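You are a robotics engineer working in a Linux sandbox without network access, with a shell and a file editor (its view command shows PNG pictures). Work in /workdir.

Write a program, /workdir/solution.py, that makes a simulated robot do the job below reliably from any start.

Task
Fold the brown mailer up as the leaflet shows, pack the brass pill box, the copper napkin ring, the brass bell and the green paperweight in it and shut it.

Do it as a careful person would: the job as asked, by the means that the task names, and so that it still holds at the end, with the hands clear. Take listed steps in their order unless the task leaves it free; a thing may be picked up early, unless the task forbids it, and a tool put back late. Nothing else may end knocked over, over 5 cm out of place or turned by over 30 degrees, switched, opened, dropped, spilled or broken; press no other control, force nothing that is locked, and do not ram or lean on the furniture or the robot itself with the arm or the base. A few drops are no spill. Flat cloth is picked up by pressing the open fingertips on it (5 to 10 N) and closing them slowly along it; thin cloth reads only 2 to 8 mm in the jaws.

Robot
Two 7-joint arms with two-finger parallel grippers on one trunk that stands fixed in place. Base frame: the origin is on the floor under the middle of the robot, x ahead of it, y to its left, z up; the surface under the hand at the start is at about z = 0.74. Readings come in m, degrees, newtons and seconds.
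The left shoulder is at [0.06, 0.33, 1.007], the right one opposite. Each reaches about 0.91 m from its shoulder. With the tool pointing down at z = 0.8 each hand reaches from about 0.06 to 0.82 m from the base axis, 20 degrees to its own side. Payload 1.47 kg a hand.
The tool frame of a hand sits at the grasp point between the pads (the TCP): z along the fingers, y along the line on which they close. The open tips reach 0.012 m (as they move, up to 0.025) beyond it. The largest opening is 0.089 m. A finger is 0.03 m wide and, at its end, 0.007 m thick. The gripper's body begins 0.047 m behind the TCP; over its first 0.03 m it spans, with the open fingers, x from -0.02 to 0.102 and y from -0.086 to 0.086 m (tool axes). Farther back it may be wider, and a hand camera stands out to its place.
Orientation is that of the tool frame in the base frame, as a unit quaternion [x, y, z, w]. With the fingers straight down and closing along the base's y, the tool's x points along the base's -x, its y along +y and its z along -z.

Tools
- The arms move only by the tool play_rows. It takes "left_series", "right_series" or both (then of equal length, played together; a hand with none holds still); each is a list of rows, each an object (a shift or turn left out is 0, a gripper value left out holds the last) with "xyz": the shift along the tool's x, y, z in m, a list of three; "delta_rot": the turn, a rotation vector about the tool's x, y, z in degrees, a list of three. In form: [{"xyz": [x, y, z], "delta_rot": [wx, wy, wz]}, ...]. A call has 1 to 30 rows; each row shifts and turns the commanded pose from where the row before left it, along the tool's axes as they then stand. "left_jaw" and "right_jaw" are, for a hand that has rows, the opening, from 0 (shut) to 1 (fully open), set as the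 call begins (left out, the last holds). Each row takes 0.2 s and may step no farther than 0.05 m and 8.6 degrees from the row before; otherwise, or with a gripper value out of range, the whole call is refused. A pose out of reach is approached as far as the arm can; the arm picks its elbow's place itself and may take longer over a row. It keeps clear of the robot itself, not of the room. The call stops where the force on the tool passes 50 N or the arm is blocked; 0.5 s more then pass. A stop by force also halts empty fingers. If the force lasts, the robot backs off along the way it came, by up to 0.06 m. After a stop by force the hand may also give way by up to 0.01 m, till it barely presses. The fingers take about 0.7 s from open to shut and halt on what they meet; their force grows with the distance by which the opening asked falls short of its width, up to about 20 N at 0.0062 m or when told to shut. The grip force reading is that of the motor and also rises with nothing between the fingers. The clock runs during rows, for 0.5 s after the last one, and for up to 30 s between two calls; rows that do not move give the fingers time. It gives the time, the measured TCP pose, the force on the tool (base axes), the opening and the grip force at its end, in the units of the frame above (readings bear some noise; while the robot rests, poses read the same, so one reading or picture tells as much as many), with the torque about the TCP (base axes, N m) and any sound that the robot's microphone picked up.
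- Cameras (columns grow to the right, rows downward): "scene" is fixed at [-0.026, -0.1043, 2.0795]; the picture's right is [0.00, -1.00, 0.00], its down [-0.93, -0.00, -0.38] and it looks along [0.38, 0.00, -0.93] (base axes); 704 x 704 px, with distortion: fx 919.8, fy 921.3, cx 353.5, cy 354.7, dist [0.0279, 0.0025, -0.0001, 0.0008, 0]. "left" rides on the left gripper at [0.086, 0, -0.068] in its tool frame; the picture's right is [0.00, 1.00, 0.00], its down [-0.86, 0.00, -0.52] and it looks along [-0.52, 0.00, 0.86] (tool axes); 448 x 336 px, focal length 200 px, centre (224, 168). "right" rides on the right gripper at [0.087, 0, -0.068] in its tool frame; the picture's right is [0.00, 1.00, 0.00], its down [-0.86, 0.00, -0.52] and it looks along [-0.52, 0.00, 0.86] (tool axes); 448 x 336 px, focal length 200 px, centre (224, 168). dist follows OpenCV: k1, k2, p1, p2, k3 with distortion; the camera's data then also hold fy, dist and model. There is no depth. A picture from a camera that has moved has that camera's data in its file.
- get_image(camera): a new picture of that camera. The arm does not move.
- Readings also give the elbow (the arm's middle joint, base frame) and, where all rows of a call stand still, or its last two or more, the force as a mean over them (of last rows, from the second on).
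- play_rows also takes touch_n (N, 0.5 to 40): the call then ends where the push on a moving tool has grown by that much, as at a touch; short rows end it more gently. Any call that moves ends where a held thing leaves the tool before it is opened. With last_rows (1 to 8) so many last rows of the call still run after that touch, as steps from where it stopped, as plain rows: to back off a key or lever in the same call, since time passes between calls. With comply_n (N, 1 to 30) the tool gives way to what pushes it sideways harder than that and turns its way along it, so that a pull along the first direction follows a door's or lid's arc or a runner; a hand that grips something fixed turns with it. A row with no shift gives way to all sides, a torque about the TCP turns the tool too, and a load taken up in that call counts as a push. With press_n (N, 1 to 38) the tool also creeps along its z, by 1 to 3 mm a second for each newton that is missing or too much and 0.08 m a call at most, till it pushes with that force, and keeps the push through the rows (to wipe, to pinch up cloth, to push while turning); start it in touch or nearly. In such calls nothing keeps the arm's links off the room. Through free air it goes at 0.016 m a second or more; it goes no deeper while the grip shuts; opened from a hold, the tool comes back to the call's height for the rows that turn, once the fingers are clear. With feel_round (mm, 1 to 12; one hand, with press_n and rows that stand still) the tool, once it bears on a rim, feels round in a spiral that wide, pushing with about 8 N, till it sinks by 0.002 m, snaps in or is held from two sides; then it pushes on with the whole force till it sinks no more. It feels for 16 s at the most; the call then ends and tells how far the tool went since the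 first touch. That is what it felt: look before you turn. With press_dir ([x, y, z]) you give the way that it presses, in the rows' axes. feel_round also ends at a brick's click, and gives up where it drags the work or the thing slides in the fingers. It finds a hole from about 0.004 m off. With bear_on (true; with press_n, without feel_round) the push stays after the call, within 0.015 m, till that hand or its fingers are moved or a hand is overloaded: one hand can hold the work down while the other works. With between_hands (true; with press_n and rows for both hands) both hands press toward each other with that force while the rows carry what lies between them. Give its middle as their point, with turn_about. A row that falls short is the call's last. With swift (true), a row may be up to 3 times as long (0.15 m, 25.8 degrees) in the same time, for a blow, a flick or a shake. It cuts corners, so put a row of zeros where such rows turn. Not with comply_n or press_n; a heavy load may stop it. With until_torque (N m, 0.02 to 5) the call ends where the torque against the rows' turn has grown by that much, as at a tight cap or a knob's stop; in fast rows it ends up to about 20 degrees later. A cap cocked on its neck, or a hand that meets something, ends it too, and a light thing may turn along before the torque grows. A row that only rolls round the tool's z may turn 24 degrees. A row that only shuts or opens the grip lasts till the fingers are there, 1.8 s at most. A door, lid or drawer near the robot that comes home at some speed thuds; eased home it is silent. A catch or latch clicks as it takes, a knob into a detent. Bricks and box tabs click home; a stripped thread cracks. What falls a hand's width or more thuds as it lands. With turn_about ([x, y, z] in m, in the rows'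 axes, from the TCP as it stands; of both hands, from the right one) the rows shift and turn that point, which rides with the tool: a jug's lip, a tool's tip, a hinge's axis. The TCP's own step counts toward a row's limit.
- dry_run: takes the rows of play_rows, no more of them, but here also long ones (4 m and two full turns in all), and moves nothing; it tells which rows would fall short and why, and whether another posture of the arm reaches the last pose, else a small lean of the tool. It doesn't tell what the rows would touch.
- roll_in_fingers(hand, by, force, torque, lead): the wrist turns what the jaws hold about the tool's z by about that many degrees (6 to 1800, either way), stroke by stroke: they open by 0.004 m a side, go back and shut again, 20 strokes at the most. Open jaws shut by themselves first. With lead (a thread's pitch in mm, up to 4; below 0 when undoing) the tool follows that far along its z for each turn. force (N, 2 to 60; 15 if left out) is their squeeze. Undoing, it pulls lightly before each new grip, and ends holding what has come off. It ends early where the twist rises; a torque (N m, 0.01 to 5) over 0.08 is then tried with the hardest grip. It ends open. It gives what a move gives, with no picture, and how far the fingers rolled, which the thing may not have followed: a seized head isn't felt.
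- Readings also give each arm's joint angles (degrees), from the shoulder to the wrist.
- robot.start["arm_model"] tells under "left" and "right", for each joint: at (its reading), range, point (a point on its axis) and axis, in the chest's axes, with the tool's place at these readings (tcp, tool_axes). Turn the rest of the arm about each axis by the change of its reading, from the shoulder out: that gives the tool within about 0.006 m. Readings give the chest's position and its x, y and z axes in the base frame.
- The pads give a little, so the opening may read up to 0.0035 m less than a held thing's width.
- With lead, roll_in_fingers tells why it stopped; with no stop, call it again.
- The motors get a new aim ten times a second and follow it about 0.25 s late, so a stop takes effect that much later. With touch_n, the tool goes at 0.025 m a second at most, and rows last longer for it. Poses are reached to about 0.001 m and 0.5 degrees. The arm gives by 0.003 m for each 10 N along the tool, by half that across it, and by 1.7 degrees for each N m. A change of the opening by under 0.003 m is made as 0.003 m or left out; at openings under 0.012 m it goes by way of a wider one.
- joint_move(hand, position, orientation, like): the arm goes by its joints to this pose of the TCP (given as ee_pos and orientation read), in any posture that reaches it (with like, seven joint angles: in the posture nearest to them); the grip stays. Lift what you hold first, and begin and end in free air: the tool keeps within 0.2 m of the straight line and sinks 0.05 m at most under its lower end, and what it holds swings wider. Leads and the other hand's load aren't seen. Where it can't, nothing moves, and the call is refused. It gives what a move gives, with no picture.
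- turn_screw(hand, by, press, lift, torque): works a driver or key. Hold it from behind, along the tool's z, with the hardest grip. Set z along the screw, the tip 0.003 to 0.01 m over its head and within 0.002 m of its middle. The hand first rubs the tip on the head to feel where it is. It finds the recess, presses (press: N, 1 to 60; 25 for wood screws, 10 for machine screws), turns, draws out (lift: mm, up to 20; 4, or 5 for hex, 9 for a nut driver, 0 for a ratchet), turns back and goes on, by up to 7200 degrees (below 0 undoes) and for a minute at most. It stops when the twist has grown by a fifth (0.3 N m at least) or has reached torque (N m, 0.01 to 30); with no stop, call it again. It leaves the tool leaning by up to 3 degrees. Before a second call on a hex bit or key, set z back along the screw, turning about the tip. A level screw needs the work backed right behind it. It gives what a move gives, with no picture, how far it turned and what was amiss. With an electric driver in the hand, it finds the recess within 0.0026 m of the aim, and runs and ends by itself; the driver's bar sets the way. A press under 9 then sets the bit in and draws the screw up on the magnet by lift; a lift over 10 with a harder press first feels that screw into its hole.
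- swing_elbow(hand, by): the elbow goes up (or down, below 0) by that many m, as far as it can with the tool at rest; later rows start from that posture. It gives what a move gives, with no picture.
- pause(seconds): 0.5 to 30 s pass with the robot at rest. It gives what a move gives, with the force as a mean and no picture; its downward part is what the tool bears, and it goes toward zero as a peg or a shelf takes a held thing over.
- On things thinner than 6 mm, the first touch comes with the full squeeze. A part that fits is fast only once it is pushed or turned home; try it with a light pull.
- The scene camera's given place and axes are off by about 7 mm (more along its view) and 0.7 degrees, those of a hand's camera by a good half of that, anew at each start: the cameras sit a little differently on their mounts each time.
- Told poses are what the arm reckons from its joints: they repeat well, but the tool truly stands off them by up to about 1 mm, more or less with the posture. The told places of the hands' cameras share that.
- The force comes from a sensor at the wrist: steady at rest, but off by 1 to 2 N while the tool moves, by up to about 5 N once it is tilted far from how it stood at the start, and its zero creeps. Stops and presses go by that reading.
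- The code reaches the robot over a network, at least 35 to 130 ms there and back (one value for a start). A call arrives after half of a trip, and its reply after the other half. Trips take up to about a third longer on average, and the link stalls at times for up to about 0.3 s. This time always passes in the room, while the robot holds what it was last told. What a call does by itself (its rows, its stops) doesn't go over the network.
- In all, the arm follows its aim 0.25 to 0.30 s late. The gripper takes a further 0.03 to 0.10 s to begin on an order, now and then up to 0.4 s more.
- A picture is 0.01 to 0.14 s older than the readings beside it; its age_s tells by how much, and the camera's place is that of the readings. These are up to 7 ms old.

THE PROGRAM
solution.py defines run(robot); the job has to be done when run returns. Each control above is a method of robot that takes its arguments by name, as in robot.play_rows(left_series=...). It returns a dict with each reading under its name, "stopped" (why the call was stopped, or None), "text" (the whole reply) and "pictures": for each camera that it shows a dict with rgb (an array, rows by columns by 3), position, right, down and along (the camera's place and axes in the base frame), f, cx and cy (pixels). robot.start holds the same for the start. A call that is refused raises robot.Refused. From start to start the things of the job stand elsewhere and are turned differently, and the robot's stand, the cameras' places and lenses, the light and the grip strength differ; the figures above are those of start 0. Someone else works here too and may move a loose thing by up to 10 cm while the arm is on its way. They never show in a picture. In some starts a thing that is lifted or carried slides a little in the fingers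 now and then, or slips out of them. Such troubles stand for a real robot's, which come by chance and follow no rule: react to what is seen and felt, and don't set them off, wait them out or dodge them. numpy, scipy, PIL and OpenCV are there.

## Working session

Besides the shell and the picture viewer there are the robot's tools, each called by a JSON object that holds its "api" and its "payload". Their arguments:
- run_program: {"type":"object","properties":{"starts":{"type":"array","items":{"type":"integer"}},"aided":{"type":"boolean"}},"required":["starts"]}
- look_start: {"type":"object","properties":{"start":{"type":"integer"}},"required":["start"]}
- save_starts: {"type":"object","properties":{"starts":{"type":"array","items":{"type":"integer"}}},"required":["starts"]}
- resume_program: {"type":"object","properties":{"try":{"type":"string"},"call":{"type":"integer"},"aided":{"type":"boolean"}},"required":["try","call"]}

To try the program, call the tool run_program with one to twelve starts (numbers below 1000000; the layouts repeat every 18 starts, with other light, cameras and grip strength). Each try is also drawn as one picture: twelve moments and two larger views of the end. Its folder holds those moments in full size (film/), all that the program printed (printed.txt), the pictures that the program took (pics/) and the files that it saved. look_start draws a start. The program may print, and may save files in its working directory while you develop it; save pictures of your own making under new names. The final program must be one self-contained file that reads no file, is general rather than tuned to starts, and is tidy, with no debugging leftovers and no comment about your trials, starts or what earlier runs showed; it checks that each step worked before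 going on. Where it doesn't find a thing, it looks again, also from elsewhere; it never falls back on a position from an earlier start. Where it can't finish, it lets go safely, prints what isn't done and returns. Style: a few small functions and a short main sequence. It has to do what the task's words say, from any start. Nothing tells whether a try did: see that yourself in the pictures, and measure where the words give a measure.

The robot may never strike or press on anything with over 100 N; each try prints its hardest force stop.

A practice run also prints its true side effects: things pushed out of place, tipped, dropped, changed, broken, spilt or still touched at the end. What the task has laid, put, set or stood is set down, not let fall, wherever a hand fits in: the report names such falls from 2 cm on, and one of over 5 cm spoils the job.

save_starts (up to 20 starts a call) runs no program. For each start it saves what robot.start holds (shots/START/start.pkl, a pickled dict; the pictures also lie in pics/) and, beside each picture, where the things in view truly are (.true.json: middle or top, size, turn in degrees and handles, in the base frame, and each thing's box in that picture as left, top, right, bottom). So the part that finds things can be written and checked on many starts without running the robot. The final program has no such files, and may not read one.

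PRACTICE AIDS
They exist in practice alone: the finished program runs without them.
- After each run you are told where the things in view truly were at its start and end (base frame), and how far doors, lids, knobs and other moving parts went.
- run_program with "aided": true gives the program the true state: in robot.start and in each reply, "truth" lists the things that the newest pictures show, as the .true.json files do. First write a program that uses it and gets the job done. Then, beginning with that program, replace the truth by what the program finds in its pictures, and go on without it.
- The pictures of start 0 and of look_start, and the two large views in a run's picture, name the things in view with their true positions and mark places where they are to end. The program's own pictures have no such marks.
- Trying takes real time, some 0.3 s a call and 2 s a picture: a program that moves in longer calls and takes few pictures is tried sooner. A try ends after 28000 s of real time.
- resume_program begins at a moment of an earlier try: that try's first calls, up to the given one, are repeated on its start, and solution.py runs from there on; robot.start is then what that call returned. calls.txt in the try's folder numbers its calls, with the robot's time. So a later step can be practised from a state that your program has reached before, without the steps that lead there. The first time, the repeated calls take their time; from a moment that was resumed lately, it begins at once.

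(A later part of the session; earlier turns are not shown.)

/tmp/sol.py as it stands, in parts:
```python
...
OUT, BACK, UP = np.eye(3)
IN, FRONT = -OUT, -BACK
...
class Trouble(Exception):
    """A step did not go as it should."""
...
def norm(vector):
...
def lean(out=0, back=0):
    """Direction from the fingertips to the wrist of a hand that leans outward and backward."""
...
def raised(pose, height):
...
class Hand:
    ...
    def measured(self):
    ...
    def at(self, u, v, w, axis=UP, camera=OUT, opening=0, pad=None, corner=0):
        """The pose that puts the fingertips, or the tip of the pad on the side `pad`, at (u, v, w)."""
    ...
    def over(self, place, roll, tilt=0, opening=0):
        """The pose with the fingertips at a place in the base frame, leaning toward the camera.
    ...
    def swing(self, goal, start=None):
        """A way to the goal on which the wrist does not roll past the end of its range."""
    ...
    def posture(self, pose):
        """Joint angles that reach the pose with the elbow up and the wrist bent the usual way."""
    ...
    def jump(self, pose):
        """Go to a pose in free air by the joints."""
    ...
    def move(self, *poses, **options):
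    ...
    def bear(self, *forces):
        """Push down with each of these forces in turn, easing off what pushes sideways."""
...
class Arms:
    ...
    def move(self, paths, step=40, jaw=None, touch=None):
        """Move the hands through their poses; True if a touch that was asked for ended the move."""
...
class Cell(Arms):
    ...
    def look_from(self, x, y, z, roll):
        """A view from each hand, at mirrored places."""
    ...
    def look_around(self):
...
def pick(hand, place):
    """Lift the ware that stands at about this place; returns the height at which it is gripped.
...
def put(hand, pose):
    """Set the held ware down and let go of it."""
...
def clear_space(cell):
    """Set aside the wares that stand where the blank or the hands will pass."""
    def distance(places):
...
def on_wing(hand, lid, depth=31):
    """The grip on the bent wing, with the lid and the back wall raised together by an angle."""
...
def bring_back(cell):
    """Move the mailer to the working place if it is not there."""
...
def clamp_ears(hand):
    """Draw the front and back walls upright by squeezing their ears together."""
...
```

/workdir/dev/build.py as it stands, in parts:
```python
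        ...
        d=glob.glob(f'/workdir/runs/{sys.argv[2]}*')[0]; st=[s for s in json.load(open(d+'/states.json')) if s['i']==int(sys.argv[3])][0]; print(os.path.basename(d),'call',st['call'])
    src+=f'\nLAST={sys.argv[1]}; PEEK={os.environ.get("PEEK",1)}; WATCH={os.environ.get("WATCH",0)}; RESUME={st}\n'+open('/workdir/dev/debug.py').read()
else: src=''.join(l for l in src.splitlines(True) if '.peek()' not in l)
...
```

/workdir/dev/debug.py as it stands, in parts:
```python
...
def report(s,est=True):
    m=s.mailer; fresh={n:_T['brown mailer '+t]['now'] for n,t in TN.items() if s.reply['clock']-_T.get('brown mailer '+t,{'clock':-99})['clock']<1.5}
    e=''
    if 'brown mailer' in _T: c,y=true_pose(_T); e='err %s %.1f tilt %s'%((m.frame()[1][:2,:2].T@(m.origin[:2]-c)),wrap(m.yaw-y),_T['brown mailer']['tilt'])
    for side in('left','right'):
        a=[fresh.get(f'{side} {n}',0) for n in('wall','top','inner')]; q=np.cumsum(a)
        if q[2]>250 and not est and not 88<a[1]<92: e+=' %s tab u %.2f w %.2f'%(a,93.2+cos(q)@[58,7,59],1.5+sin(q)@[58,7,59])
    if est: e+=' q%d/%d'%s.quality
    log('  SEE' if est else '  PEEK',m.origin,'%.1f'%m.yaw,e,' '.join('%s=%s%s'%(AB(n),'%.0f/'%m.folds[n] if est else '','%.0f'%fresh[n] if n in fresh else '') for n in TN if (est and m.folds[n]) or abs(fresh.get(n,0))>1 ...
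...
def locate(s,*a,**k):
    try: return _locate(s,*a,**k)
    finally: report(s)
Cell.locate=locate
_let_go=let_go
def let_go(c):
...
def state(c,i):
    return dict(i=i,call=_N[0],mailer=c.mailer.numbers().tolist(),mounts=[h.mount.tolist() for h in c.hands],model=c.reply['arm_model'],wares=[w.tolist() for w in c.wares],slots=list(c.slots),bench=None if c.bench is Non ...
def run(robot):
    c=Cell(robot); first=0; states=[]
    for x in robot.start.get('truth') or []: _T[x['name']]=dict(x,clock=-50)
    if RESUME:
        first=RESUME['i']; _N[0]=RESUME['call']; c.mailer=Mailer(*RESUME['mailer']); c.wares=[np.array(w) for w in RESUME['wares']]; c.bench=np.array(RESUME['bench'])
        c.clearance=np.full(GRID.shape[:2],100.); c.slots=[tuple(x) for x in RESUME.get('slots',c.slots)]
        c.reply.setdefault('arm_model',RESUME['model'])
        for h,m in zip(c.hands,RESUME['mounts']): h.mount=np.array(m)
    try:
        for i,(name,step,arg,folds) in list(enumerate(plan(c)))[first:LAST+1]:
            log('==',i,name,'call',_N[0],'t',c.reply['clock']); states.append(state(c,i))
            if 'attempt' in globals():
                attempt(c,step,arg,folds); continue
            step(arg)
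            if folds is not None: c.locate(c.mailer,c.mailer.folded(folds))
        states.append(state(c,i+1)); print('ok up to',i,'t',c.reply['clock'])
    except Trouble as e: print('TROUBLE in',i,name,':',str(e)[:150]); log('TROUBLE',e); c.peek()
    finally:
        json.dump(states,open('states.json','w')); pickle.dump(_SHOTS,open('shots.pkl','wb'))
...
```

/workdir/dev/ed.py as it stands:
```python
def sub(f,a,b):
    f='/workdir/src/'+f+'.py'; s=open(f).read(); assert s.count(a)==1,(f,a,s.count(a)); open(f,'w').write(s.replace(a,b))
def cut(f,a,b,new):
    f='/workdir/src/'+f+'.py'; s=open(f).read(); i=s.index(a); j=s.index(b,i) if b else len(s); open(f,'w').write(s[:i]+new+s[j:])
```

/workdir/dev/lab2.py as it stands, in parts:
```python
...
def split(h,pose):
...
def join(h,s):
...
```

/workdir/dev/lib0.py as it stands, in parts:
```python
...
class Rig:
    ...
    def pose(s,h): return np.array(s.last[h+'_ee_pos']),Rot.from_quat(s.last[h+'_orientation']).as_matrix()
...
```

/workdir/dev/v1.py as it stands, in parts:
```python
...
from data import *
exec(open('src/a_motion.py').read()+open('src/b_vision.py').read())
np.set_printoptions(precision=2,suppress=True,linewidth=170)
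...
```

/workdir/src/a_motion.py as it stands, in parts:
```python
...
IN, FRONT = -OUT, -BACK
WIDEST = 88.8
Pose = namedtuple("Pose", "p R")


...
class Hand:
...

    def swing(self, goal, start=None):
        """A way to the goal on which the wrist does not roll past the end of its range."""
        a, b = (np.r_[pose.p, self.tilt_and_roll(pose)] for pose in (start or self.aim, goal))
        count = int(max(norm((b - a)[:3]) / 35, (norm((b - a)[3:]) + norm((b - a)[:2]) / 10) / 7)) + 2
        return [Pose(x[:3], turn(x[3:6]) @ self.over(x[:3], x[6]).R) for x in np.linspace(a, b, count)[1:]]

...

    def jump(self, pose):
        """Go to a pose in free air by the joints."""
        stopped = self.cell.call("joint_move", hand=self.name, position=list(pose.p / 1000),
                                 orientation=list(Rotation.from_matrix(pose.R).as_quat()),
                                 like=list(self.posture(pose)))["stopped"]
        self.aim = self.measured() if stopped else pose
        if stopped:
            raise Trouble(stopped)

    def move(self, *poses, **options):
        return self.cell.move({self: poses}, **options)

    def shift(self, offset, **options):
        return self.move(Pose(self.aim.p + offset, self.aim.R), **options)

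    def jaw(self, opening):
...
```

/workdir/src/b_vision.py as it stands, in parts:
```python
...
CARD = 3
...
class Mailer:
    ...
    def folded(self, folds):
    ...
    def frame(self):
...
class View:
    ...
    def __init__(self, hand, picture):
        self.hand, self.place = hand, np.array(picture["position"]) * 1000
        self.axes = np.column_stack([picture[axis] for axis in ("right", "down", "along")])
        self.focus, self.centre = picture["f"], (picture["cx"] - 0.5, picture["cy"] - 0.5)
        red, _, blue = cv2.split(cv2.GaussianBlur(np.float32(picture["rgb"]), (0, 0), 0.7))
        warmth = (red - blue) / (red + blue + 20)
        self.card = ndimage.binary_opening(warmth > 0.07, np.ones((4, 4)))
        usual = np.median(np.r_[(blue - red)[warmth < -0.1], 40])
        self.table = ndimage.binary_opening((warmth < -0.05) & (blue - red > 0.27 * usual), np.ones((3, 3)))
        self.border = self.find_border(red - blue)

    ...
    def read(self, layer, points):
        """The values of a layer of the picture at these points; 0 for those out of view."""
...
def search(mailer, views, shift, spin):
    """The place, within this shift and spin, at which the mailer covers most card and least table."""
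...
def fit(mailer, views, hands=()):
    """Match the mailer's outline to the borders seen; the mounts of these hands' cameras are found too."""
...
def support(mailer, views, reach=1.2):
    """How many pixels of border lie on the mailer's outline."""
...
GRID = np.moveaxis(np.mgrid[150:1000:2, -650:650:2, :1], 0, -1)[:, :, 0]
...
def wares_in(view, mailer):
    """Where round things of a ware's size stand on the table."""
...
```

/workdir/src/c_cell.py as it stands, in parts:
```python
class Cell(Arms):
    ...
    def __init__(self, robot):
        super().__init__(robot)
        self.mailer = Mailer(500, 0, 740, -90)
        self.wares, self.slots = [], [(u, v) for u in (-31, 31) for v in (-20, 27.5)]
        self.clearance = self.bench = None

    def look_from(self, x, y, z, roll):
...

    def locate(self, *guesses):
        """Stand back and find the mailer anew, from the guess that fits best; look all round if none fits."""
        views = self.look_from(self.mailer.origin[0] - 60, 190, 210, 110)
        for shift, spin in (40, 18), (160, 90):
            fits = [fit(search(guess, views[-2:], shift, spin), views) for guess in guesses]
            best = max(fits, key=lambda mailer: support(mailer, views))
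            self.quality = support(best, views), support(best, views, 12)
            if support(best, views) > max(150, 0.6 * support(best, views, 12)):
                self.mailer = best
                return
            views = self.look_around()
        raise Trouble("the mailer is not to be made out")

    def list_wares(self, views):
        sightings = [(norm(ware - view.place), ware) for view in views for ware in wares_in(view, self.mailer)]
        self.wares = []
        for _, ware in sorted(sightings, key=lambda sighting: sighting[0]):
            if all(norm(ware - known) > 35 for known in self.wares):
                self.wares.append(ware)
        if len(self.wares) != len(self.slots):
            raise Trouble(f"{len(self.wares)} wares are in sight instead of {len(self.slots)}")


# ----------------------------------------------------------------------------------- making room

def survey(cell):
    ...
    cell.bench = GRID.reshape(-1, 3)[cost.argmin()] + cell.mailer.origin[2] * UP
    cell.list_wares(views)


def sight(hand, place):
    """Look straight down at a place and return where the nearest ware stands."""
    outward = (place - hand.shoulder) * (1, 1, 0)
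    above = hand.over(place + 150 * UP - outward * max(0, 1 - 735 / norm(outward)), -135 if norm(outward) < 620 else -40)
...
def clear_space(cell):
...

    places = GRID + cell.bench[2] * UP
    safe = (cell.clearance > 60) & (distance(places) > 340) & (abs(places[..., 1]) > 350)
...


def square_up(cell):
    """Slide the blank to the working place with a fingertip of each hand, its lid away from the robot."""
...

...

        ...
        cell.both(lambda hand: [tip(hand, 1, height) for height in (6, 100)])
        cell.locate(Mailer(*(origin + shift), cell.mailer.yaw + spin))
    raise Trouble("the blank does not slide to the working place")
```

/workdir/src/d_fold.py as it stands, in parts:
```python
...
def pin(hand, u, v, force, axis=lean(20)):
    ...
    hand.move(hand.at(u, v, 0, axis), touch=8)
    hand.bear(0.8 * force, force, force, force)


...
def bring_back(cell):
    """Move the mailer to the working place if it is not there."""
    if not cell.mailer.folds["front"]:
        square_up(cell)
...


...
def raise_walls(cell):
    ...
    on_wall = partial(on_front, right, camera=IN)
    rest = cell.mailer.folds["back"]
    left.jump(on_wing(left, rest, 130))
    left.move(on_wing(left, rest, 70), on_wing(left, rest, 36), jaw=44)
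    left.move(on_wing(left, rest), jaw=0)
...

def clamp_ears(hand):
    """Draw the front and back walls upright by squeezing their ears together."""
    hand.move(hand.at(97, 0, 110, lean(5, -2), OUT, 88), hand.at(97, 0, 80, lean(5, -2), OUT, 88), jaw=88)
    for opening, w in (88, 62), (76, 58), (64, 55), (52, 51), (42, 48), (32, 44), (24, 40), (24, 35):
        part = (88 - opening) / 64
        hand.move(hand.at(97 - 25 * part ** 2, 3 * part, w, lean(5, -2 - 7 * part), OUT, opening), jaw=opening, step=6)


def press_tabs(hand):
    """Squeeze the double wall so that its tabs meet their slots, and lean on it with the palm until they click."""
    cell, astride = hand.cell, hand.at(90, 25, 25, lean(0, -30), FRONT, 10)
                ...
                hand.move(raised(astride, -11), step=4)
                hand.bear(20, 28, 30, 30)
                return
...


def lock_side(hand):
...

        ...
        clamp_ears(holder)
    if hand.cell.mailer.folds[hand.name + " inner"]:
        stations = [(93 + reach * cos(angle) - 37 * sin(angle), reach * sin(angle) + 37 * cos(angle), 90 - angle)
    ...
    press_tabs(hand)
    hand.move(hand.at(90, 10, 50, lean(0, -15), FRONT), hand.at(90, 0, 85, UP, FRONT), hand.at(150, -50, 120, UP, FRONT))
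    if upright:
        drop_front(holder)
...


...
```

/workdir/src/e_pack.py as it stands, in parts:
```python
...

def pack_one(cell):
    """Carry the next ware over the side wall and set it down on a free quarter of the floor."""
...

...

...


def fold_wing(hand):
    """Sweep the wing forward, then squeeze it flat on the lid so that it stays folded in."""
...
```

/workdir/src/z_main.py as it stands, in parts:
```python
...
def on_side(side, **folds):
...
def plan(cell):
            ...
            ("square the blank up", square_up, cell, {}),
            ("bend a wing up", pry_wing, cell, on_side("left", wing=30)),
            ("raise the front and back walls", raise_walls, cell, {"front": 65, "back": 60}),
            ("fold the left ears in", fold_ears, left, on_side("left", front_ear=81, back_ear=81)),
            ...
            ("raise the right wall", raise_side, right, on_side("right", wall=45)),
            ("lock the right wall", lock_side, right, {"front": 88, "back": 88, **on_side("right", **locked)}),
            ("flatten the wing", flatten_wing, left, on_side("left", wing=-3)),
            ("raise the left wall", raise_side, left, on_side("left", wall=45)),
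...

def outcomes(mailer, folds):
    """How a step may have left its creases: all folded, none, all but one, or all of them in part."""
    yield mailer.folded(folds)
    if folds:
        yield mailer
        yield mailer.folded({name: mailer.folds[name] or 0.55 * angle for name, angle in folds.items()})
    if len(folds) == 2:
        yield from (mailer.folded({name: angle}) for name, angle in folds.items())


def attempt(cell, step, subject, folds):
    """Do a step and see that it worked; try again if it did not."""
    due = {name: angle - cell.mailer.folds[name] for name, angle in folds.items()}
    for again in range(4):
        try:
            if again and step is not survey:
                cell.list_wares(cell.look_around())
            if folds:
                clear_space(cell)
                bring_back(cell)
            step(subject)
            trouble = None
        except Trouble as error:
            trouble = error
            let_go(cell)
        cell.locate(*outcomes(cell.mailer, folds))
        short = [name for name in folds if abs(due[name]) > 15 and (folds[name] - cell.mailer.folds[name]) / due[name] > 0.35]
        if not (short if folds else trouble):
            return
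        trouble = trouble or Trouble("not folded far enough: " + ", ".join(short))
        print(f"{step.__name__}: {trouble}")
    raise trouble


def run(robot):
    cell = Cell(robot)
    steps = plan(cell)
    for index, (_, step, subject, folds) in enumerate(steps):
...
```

View /tmp/m.png

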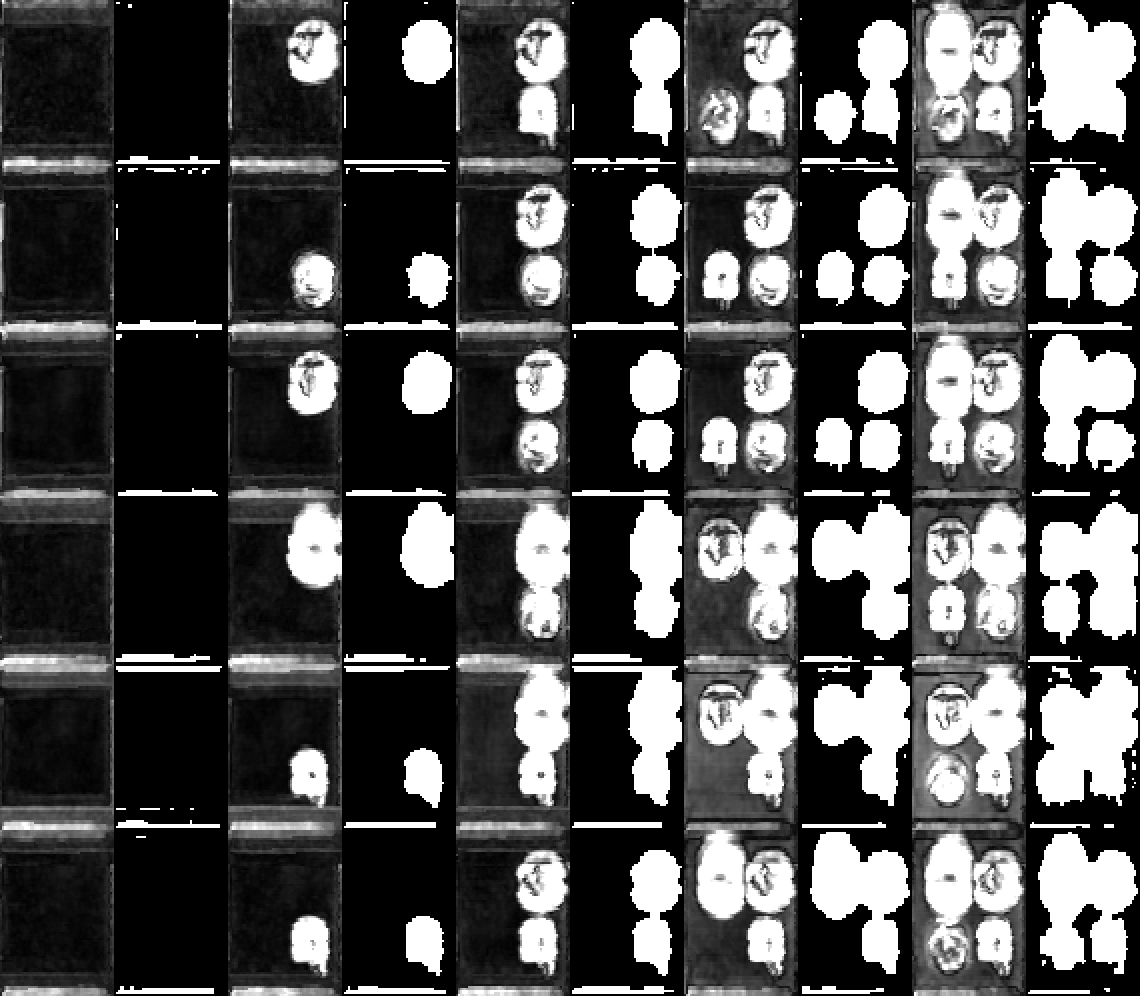

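```bash
cd /workdir; PYTHONPATH=dev python3 - <<'E'
from ed import *
cut('a_motion','    def jump(self','    def move(self, *poses','''    def jump(self, pose):
        """Go to a pose in free air by the joints; where they find no way, come near by rows first."""
        go = partial(self.cell.call, "joint_move", hand=self.name, position=list(pose.p / 1000),
                     orientation=list(Rotation.from_matrix(pose.R).as_quat()), like=list(self.posture(pose)))
        try:
            stopped = go()["stopped"]
        except Trouble:
            with suppress(Trouble):
                self.move(*self.swing(raised(pose, 80)))
            stopped = go()["stopped"]
        self.aim = self.measured() if stopped else pose
        if stopped:
            raise Trouble(stopped)

''')
sub('a_motion','def swing(self, goal, start=None):','def swing(self, goal):')
sub('a_motion','(start or self.aim, goal)','(self.aim, goal)')
sub('b_vision','''        red, _, blue = cv2.split(cv2.GaussianBlur(np.float32(picture["rgb"]), (0, 0), 0.7))
''','''        red, green, blue = cv2.split(cv2.GaussianBlur(np.float32(picture["rgb"]), (0, 0), 0.7))
        self.tints = np.array([red, green, blue]) / (red + green + blue + 1)
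''')
s=open('src/b_vision.py').read()
s+='''

FLOOR = np.mgrid[-70:71:2, -52:53:2, 12:13].reshape(3, -1).T


def covered(views, mailer):
    """The places on the box's floor at which something else than plain card is seen."""
    origin, axes = mailer.frame()
    tints = np.array([[view.read(tint, origin + FLOOR @ axes.T) for tint in view.tints] for view in views])
    return np.linalg.norm(tints - np.median(tints, axis=2, keepdims=True), axis=1).max(0) > 0.06
'''
open('src/b_vision.py','w').write(s)
sub('c_cell','''        self.wares, self.slots = [], [(u, v) for u in (-31, 31) for v in (-20, 27.5)]
        self.clearance = self.bench = None
''','''        self.wares, self.packed, self.taken = [], 0, np.zeros(len(FLOOR), bool)
        self.views = self.clearance = self.bench = None
''')
cut('c_cell','    def locate(self','# -----','''    def locate(self, *guesses):
        """Stand back and find the mailer anew, from the guess that fits best; look all round if none fits."""
        views = self.views = self.look_from(self.mailer.origin[0] - 60, 190, 210, 110)
        for shift, spin in (40, 18), (160, 90):
            fits = [fit(search(guess, views[-2:], shift, spin), views) for guess in guesses]
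            best = max(fits, key=lambda mailer: support(mailer, views))
            if support(best, views) > max(150, 0.6 * support(best, views, 12)):
                self.mailer = best.folded({name: 0 for name, fold in best.folds.items() if abs(fold) < 6})
                return
            views = self.look_around()
        raise Trouble("the mailer is not to be made out")

    def list_wares(self, views):
        """Note where the wares that are still to be packed stand, going by the nearest view of each."""
        sightings = [(norm(ware - view.place), ware) for view in views for ware in wares_in(view, self.mailer)]
        wares = []
        for _, ware in sorted(sightings, key=lambda sighting: sighting[0]):
            if all(norm(ware - known) > 35 for known in wares):
                wares.append(ware)
        wares.sort(key=lambda ware: -sum(norm(ware - seen) < 35 for _, seen in sightings))
        self.wares = wares[:WARES - self.packed]


''')
sub('a_motion','WIDEST = 88.8\n','WIDEST = 88.8\nWARES = 4\n')
sub('c_cell','''    cell.list_wares(views)


def sight''','''    cell.list_wares(views)
    if len(cell.wares) < WARES:
        raise Trouble("not all of the wares are in sight")


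def sight''')
cut('c_cell','    places = GRID + cell.bench[2] * UP','def square_up','''    places = GRID.reshape(-1, 3) + cell.bench[2] * UP
    places = places[(cell.clearance.ravel() > 60) & (distance(places) > 340) & (abs(places[:, 1]) > 350)]
    in_the_way = [ware for ware in cell.wares if distance(ware) < 318 or abs(ware[1]) < 280]
    for ware in in_the_way:
        hand = cell.left if ware[1] > 0 else cell.right
        free = np.all([norm(places - other) > 100 for other in cell.wares if other is not ware], axis=0)
        spots = places[free & (abs(norm((places - hand.shoulder)[:, :2]) - 460) < 150)]
        if not len(spots):
            raise Trouble("there is no room to set a ware aside")
        spot = spots[norm(spots - ware).argmin()]
        down = hand.over(spot + pick(hand, ware) * UP, -135, 13, 42)
        hand.move(*hand.swing(raised(down, 40)))
        put(hand, down)
        hand.move(raised(down, 150))
        ware[:] = spot
    if in_the_way:
        cell.locate(cell.mailer)


''')
sub('c_cell','cell.mailer.yaw + spin))','cell.mailer.yaw + 0.7 * spin).folded(cell.mailer.folds))')
sub('d_fold','hand.bear(0.8 * force, force, force, force)','hand.bear(*[force] * 5)')
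sub('d_fold','if not cell.mailer.folds["front"]:','if cell.mailer.folds["front"] < 30:')
sub('d_fold','on_wing(left, rest, 36), jaw=44)','on_wing(left, rest, 36), jaw=54)')
sub('d_fold','rest = cell.mailer.folds["back"]\n','rest = cell.mailer.folds["back"] + cell.mailer.folds["lid"] / 2\n')
cut('d_fold','def clamp_ears','def press_tabs','''def clamp_ears(hand):
    """Draw the front and back walls upright by stroking their ears together from above."""
    hand.move(*[hand.at(97, 13, w, lean(5, -2), OUT, 88) for w in (110, 80)], jaw=88)
    for opening, w in (88, 63), (76, 59), (64, 55), (52, 51), (42, 48), (32, 44), (24, 40), (24, 35):
        part = (88 - opening) / 64
        u, v = 97 - 25 * part ** 2, np.interp(opening, (52, 64, 88), (2, 3, 13))
        hand.move(hand.at(u, v, w, lean(5, -2 - 7 * part), OUT, opening), jaw=opening, step=6)


''')
sub('d_fold','hand.bear(20, 28, 30, 30)','hand.bear(20, 25, 25)')
sub('d_fold','if hand.cell.mailer.folds[hand.name + " inner"]:','if hand.cell.mailer.folds[hand.name + " inner"] > 20:')
sub('d_fold','''    hand.move(hand.at(90, 10, 50, lean(0, -15), FRONT), hand.at(90, 0, 85, UP, FRONT), hand.at(150, -50, 120, UP, FRONT))
''','''    hand.move(*[hand.at(*place, lean(0, -15), FRONT) for place in ((90, 10, 50), (90, 0, 85), (130, -50, 105))])
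    hand.move(hand.at(170, -50, 130))
''')
cut('e_pack','def pack_one','def fold_wing','''def carry_in(cell, ware):
    """Carry a ware over the side wall and set it down on a free part of the floor."""
    hand = cell.left if ware[1] > cell.mailer.origin[1] else cell.right
    u, v = min([(u, v) for u in (31, -31, 40, -40, 0) for v in (27.5, -20)],
               key=lambda place: max(0.15, cell.taken[norm((FLOOR * hand.mirror)[:, :2] - place) < 22].mean()))
    grip_height = pick(hand, ware)

    def carried(u, v, w):
        return hand.at(u, v, w + grip_height, lean(0, -13), FRONT, hand.opening())

    hand.move(*hand.swing(carried(200, -30, 35)))
    hand.move(carried(140, -20, 72), carried(u, v / 2 - 5, 72), carried(u, v, 45))
    put(hand, carried(u, v, CARD))
    hand.move(carried(u, v / 2 - 5, 72), carried(150, -40, 130))


def pack_one(cell):
    """Pack the next ware, unless it has already fallen in, and see that it is in the box."""
    if len(cell.wares) + cell.packed == WARES:
        cell.wares.sort(key=lambda ware: ware[0])
        carry_in(cell, cell.wares.pop(0))
    cell.locate(cell.mailer)
    taken = covered(cell.views, cell.mailer)
    if taken.mean() < cell.taken.mean() + 0.04:
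        raise Trouble("the ware is not in the box")
    cell.packed, cell.taken = cell.packed + 1, taken


''')
sub('z_main','{"front": 65, "back": 60}','{"front": 65, "back": 45, "lid": 9, "left wing": 21}')
sub('z_main','{"front": 88, "back": 88, **','{"front": 88, "back": 88, "lid": 0, **')
sub('z_main','on_side("left", wing=-3)','on_side("left", wing=0)')
sub('z_main','on_side("left", wing=30)','on_side("left", wing=28)')
s=open('src/z_main.py').read().replace('wall=45','wall=41'); open('src/z_main.py','w').write(s)
cut('z_main','def attempt','def run','''def attempt(cell, step, subject, folds):
    """Do a step and see that it worked; try again if it did not."""
    before = cell.mailer.folds
    due = {name: angle - before[name] for name, angle in folds.items() if abs(angle - before[name]) > 15}
    for again in range(4):
        trouble = None
        try:
            if again:
                cell.list_wares(cell.look_around())
            if folds:
                clear_space(cell)
                bring_back(cell)
            step(subject)
        except Trouble as error:
            trouble = error
            let_go(cell)
        cell.locate(*outcomes(cell.mailer, folds))
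        short = [name for name in due if (folds[name] - cell.mailer.folds[name]) / due[name] > 0.35]
        if not (short if folds else trouble):
            cell.mailer = cell.mailer.folded({**before, **folds})
            return
        trouble = trouble or Trouble("not folded far enough: " + ", ".join(short))
        print(f"{step.__name__}: {trouble}")
    raise trouble


''')
s=open('dev/debug.py').read()
s=s.replace("e+=' q%d/%d'%s.quality","e+=' q%d/%d'%(support(m,s.views),support(m,s.views,12))+(' cov%.3f'%covered(s.views,m).mean() if m.folds['left inner'] and not m.folds['left wing'] else '')")
s=s.replace("slots=list(c.slots)","packed=c.packed,taken=np.flatnonzero(c.taken).tolist()").replace("c.slots=[tuple(x) for x in RESUME.get('slots',c.slots)]","c.packed=RESUME.get('packed',4-len(c.wares)); c.taken[RESUME.get('taken',[])]=True")
s=s.replace("    finally: report(s)","    finally:\n        if s.views: report(s)")
open('dev/debug.py','w').write(s)
E
grep -h -B1 "^== 5" runs/08[15]*/log.txt | grep SEE | cut -c45-140 | head -4; python3 dev/build.py 19
```

```text
. ] -0.1 tilt 0 q1373/1519 fw=65/ bw=52/ llw=21/20
.2] 0.3 tilt 0 q1274/1400 fw=66/ bw=53/ llw=21/22
] 0.4 tilt 0 q1300/1500 fw=65/ bw=51/ llw=22/22
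.2] 0.1 tilt 0 q1480/1603 fw=66/ bw=53/ llw=19/20
```

```bash
cd /workdir; PYTHONPATH=dev python3 - <<'E'
from ed import *
sub('z_main','{"front": 65, "back": 45, "lid": 9, "left wing": 21}','{"back": 45, "lid": 9, "left wing": 21, "front": 65}')
cut('z_main','def outcomes','def attempt','''def outcomes(mailer, folds):
    """How a step may have left its creases: all folded, none, all in part, or all but the first or last."""
    yield mailer.folded(folds)
    if folds:
        yield mailer
        yield mailer.folded({name: mailer.folds[name] or 0.55 * angle for name, angle in folds.items()})
    if len(folds) > 1:
        yield mailer.folded(dict(list(folds.items())[1:]))
        yield mailer.folded(dict(list(folds.items())[:-1]))


''')
E
python3 dev/build.py 19
```

```text
(no output)
```

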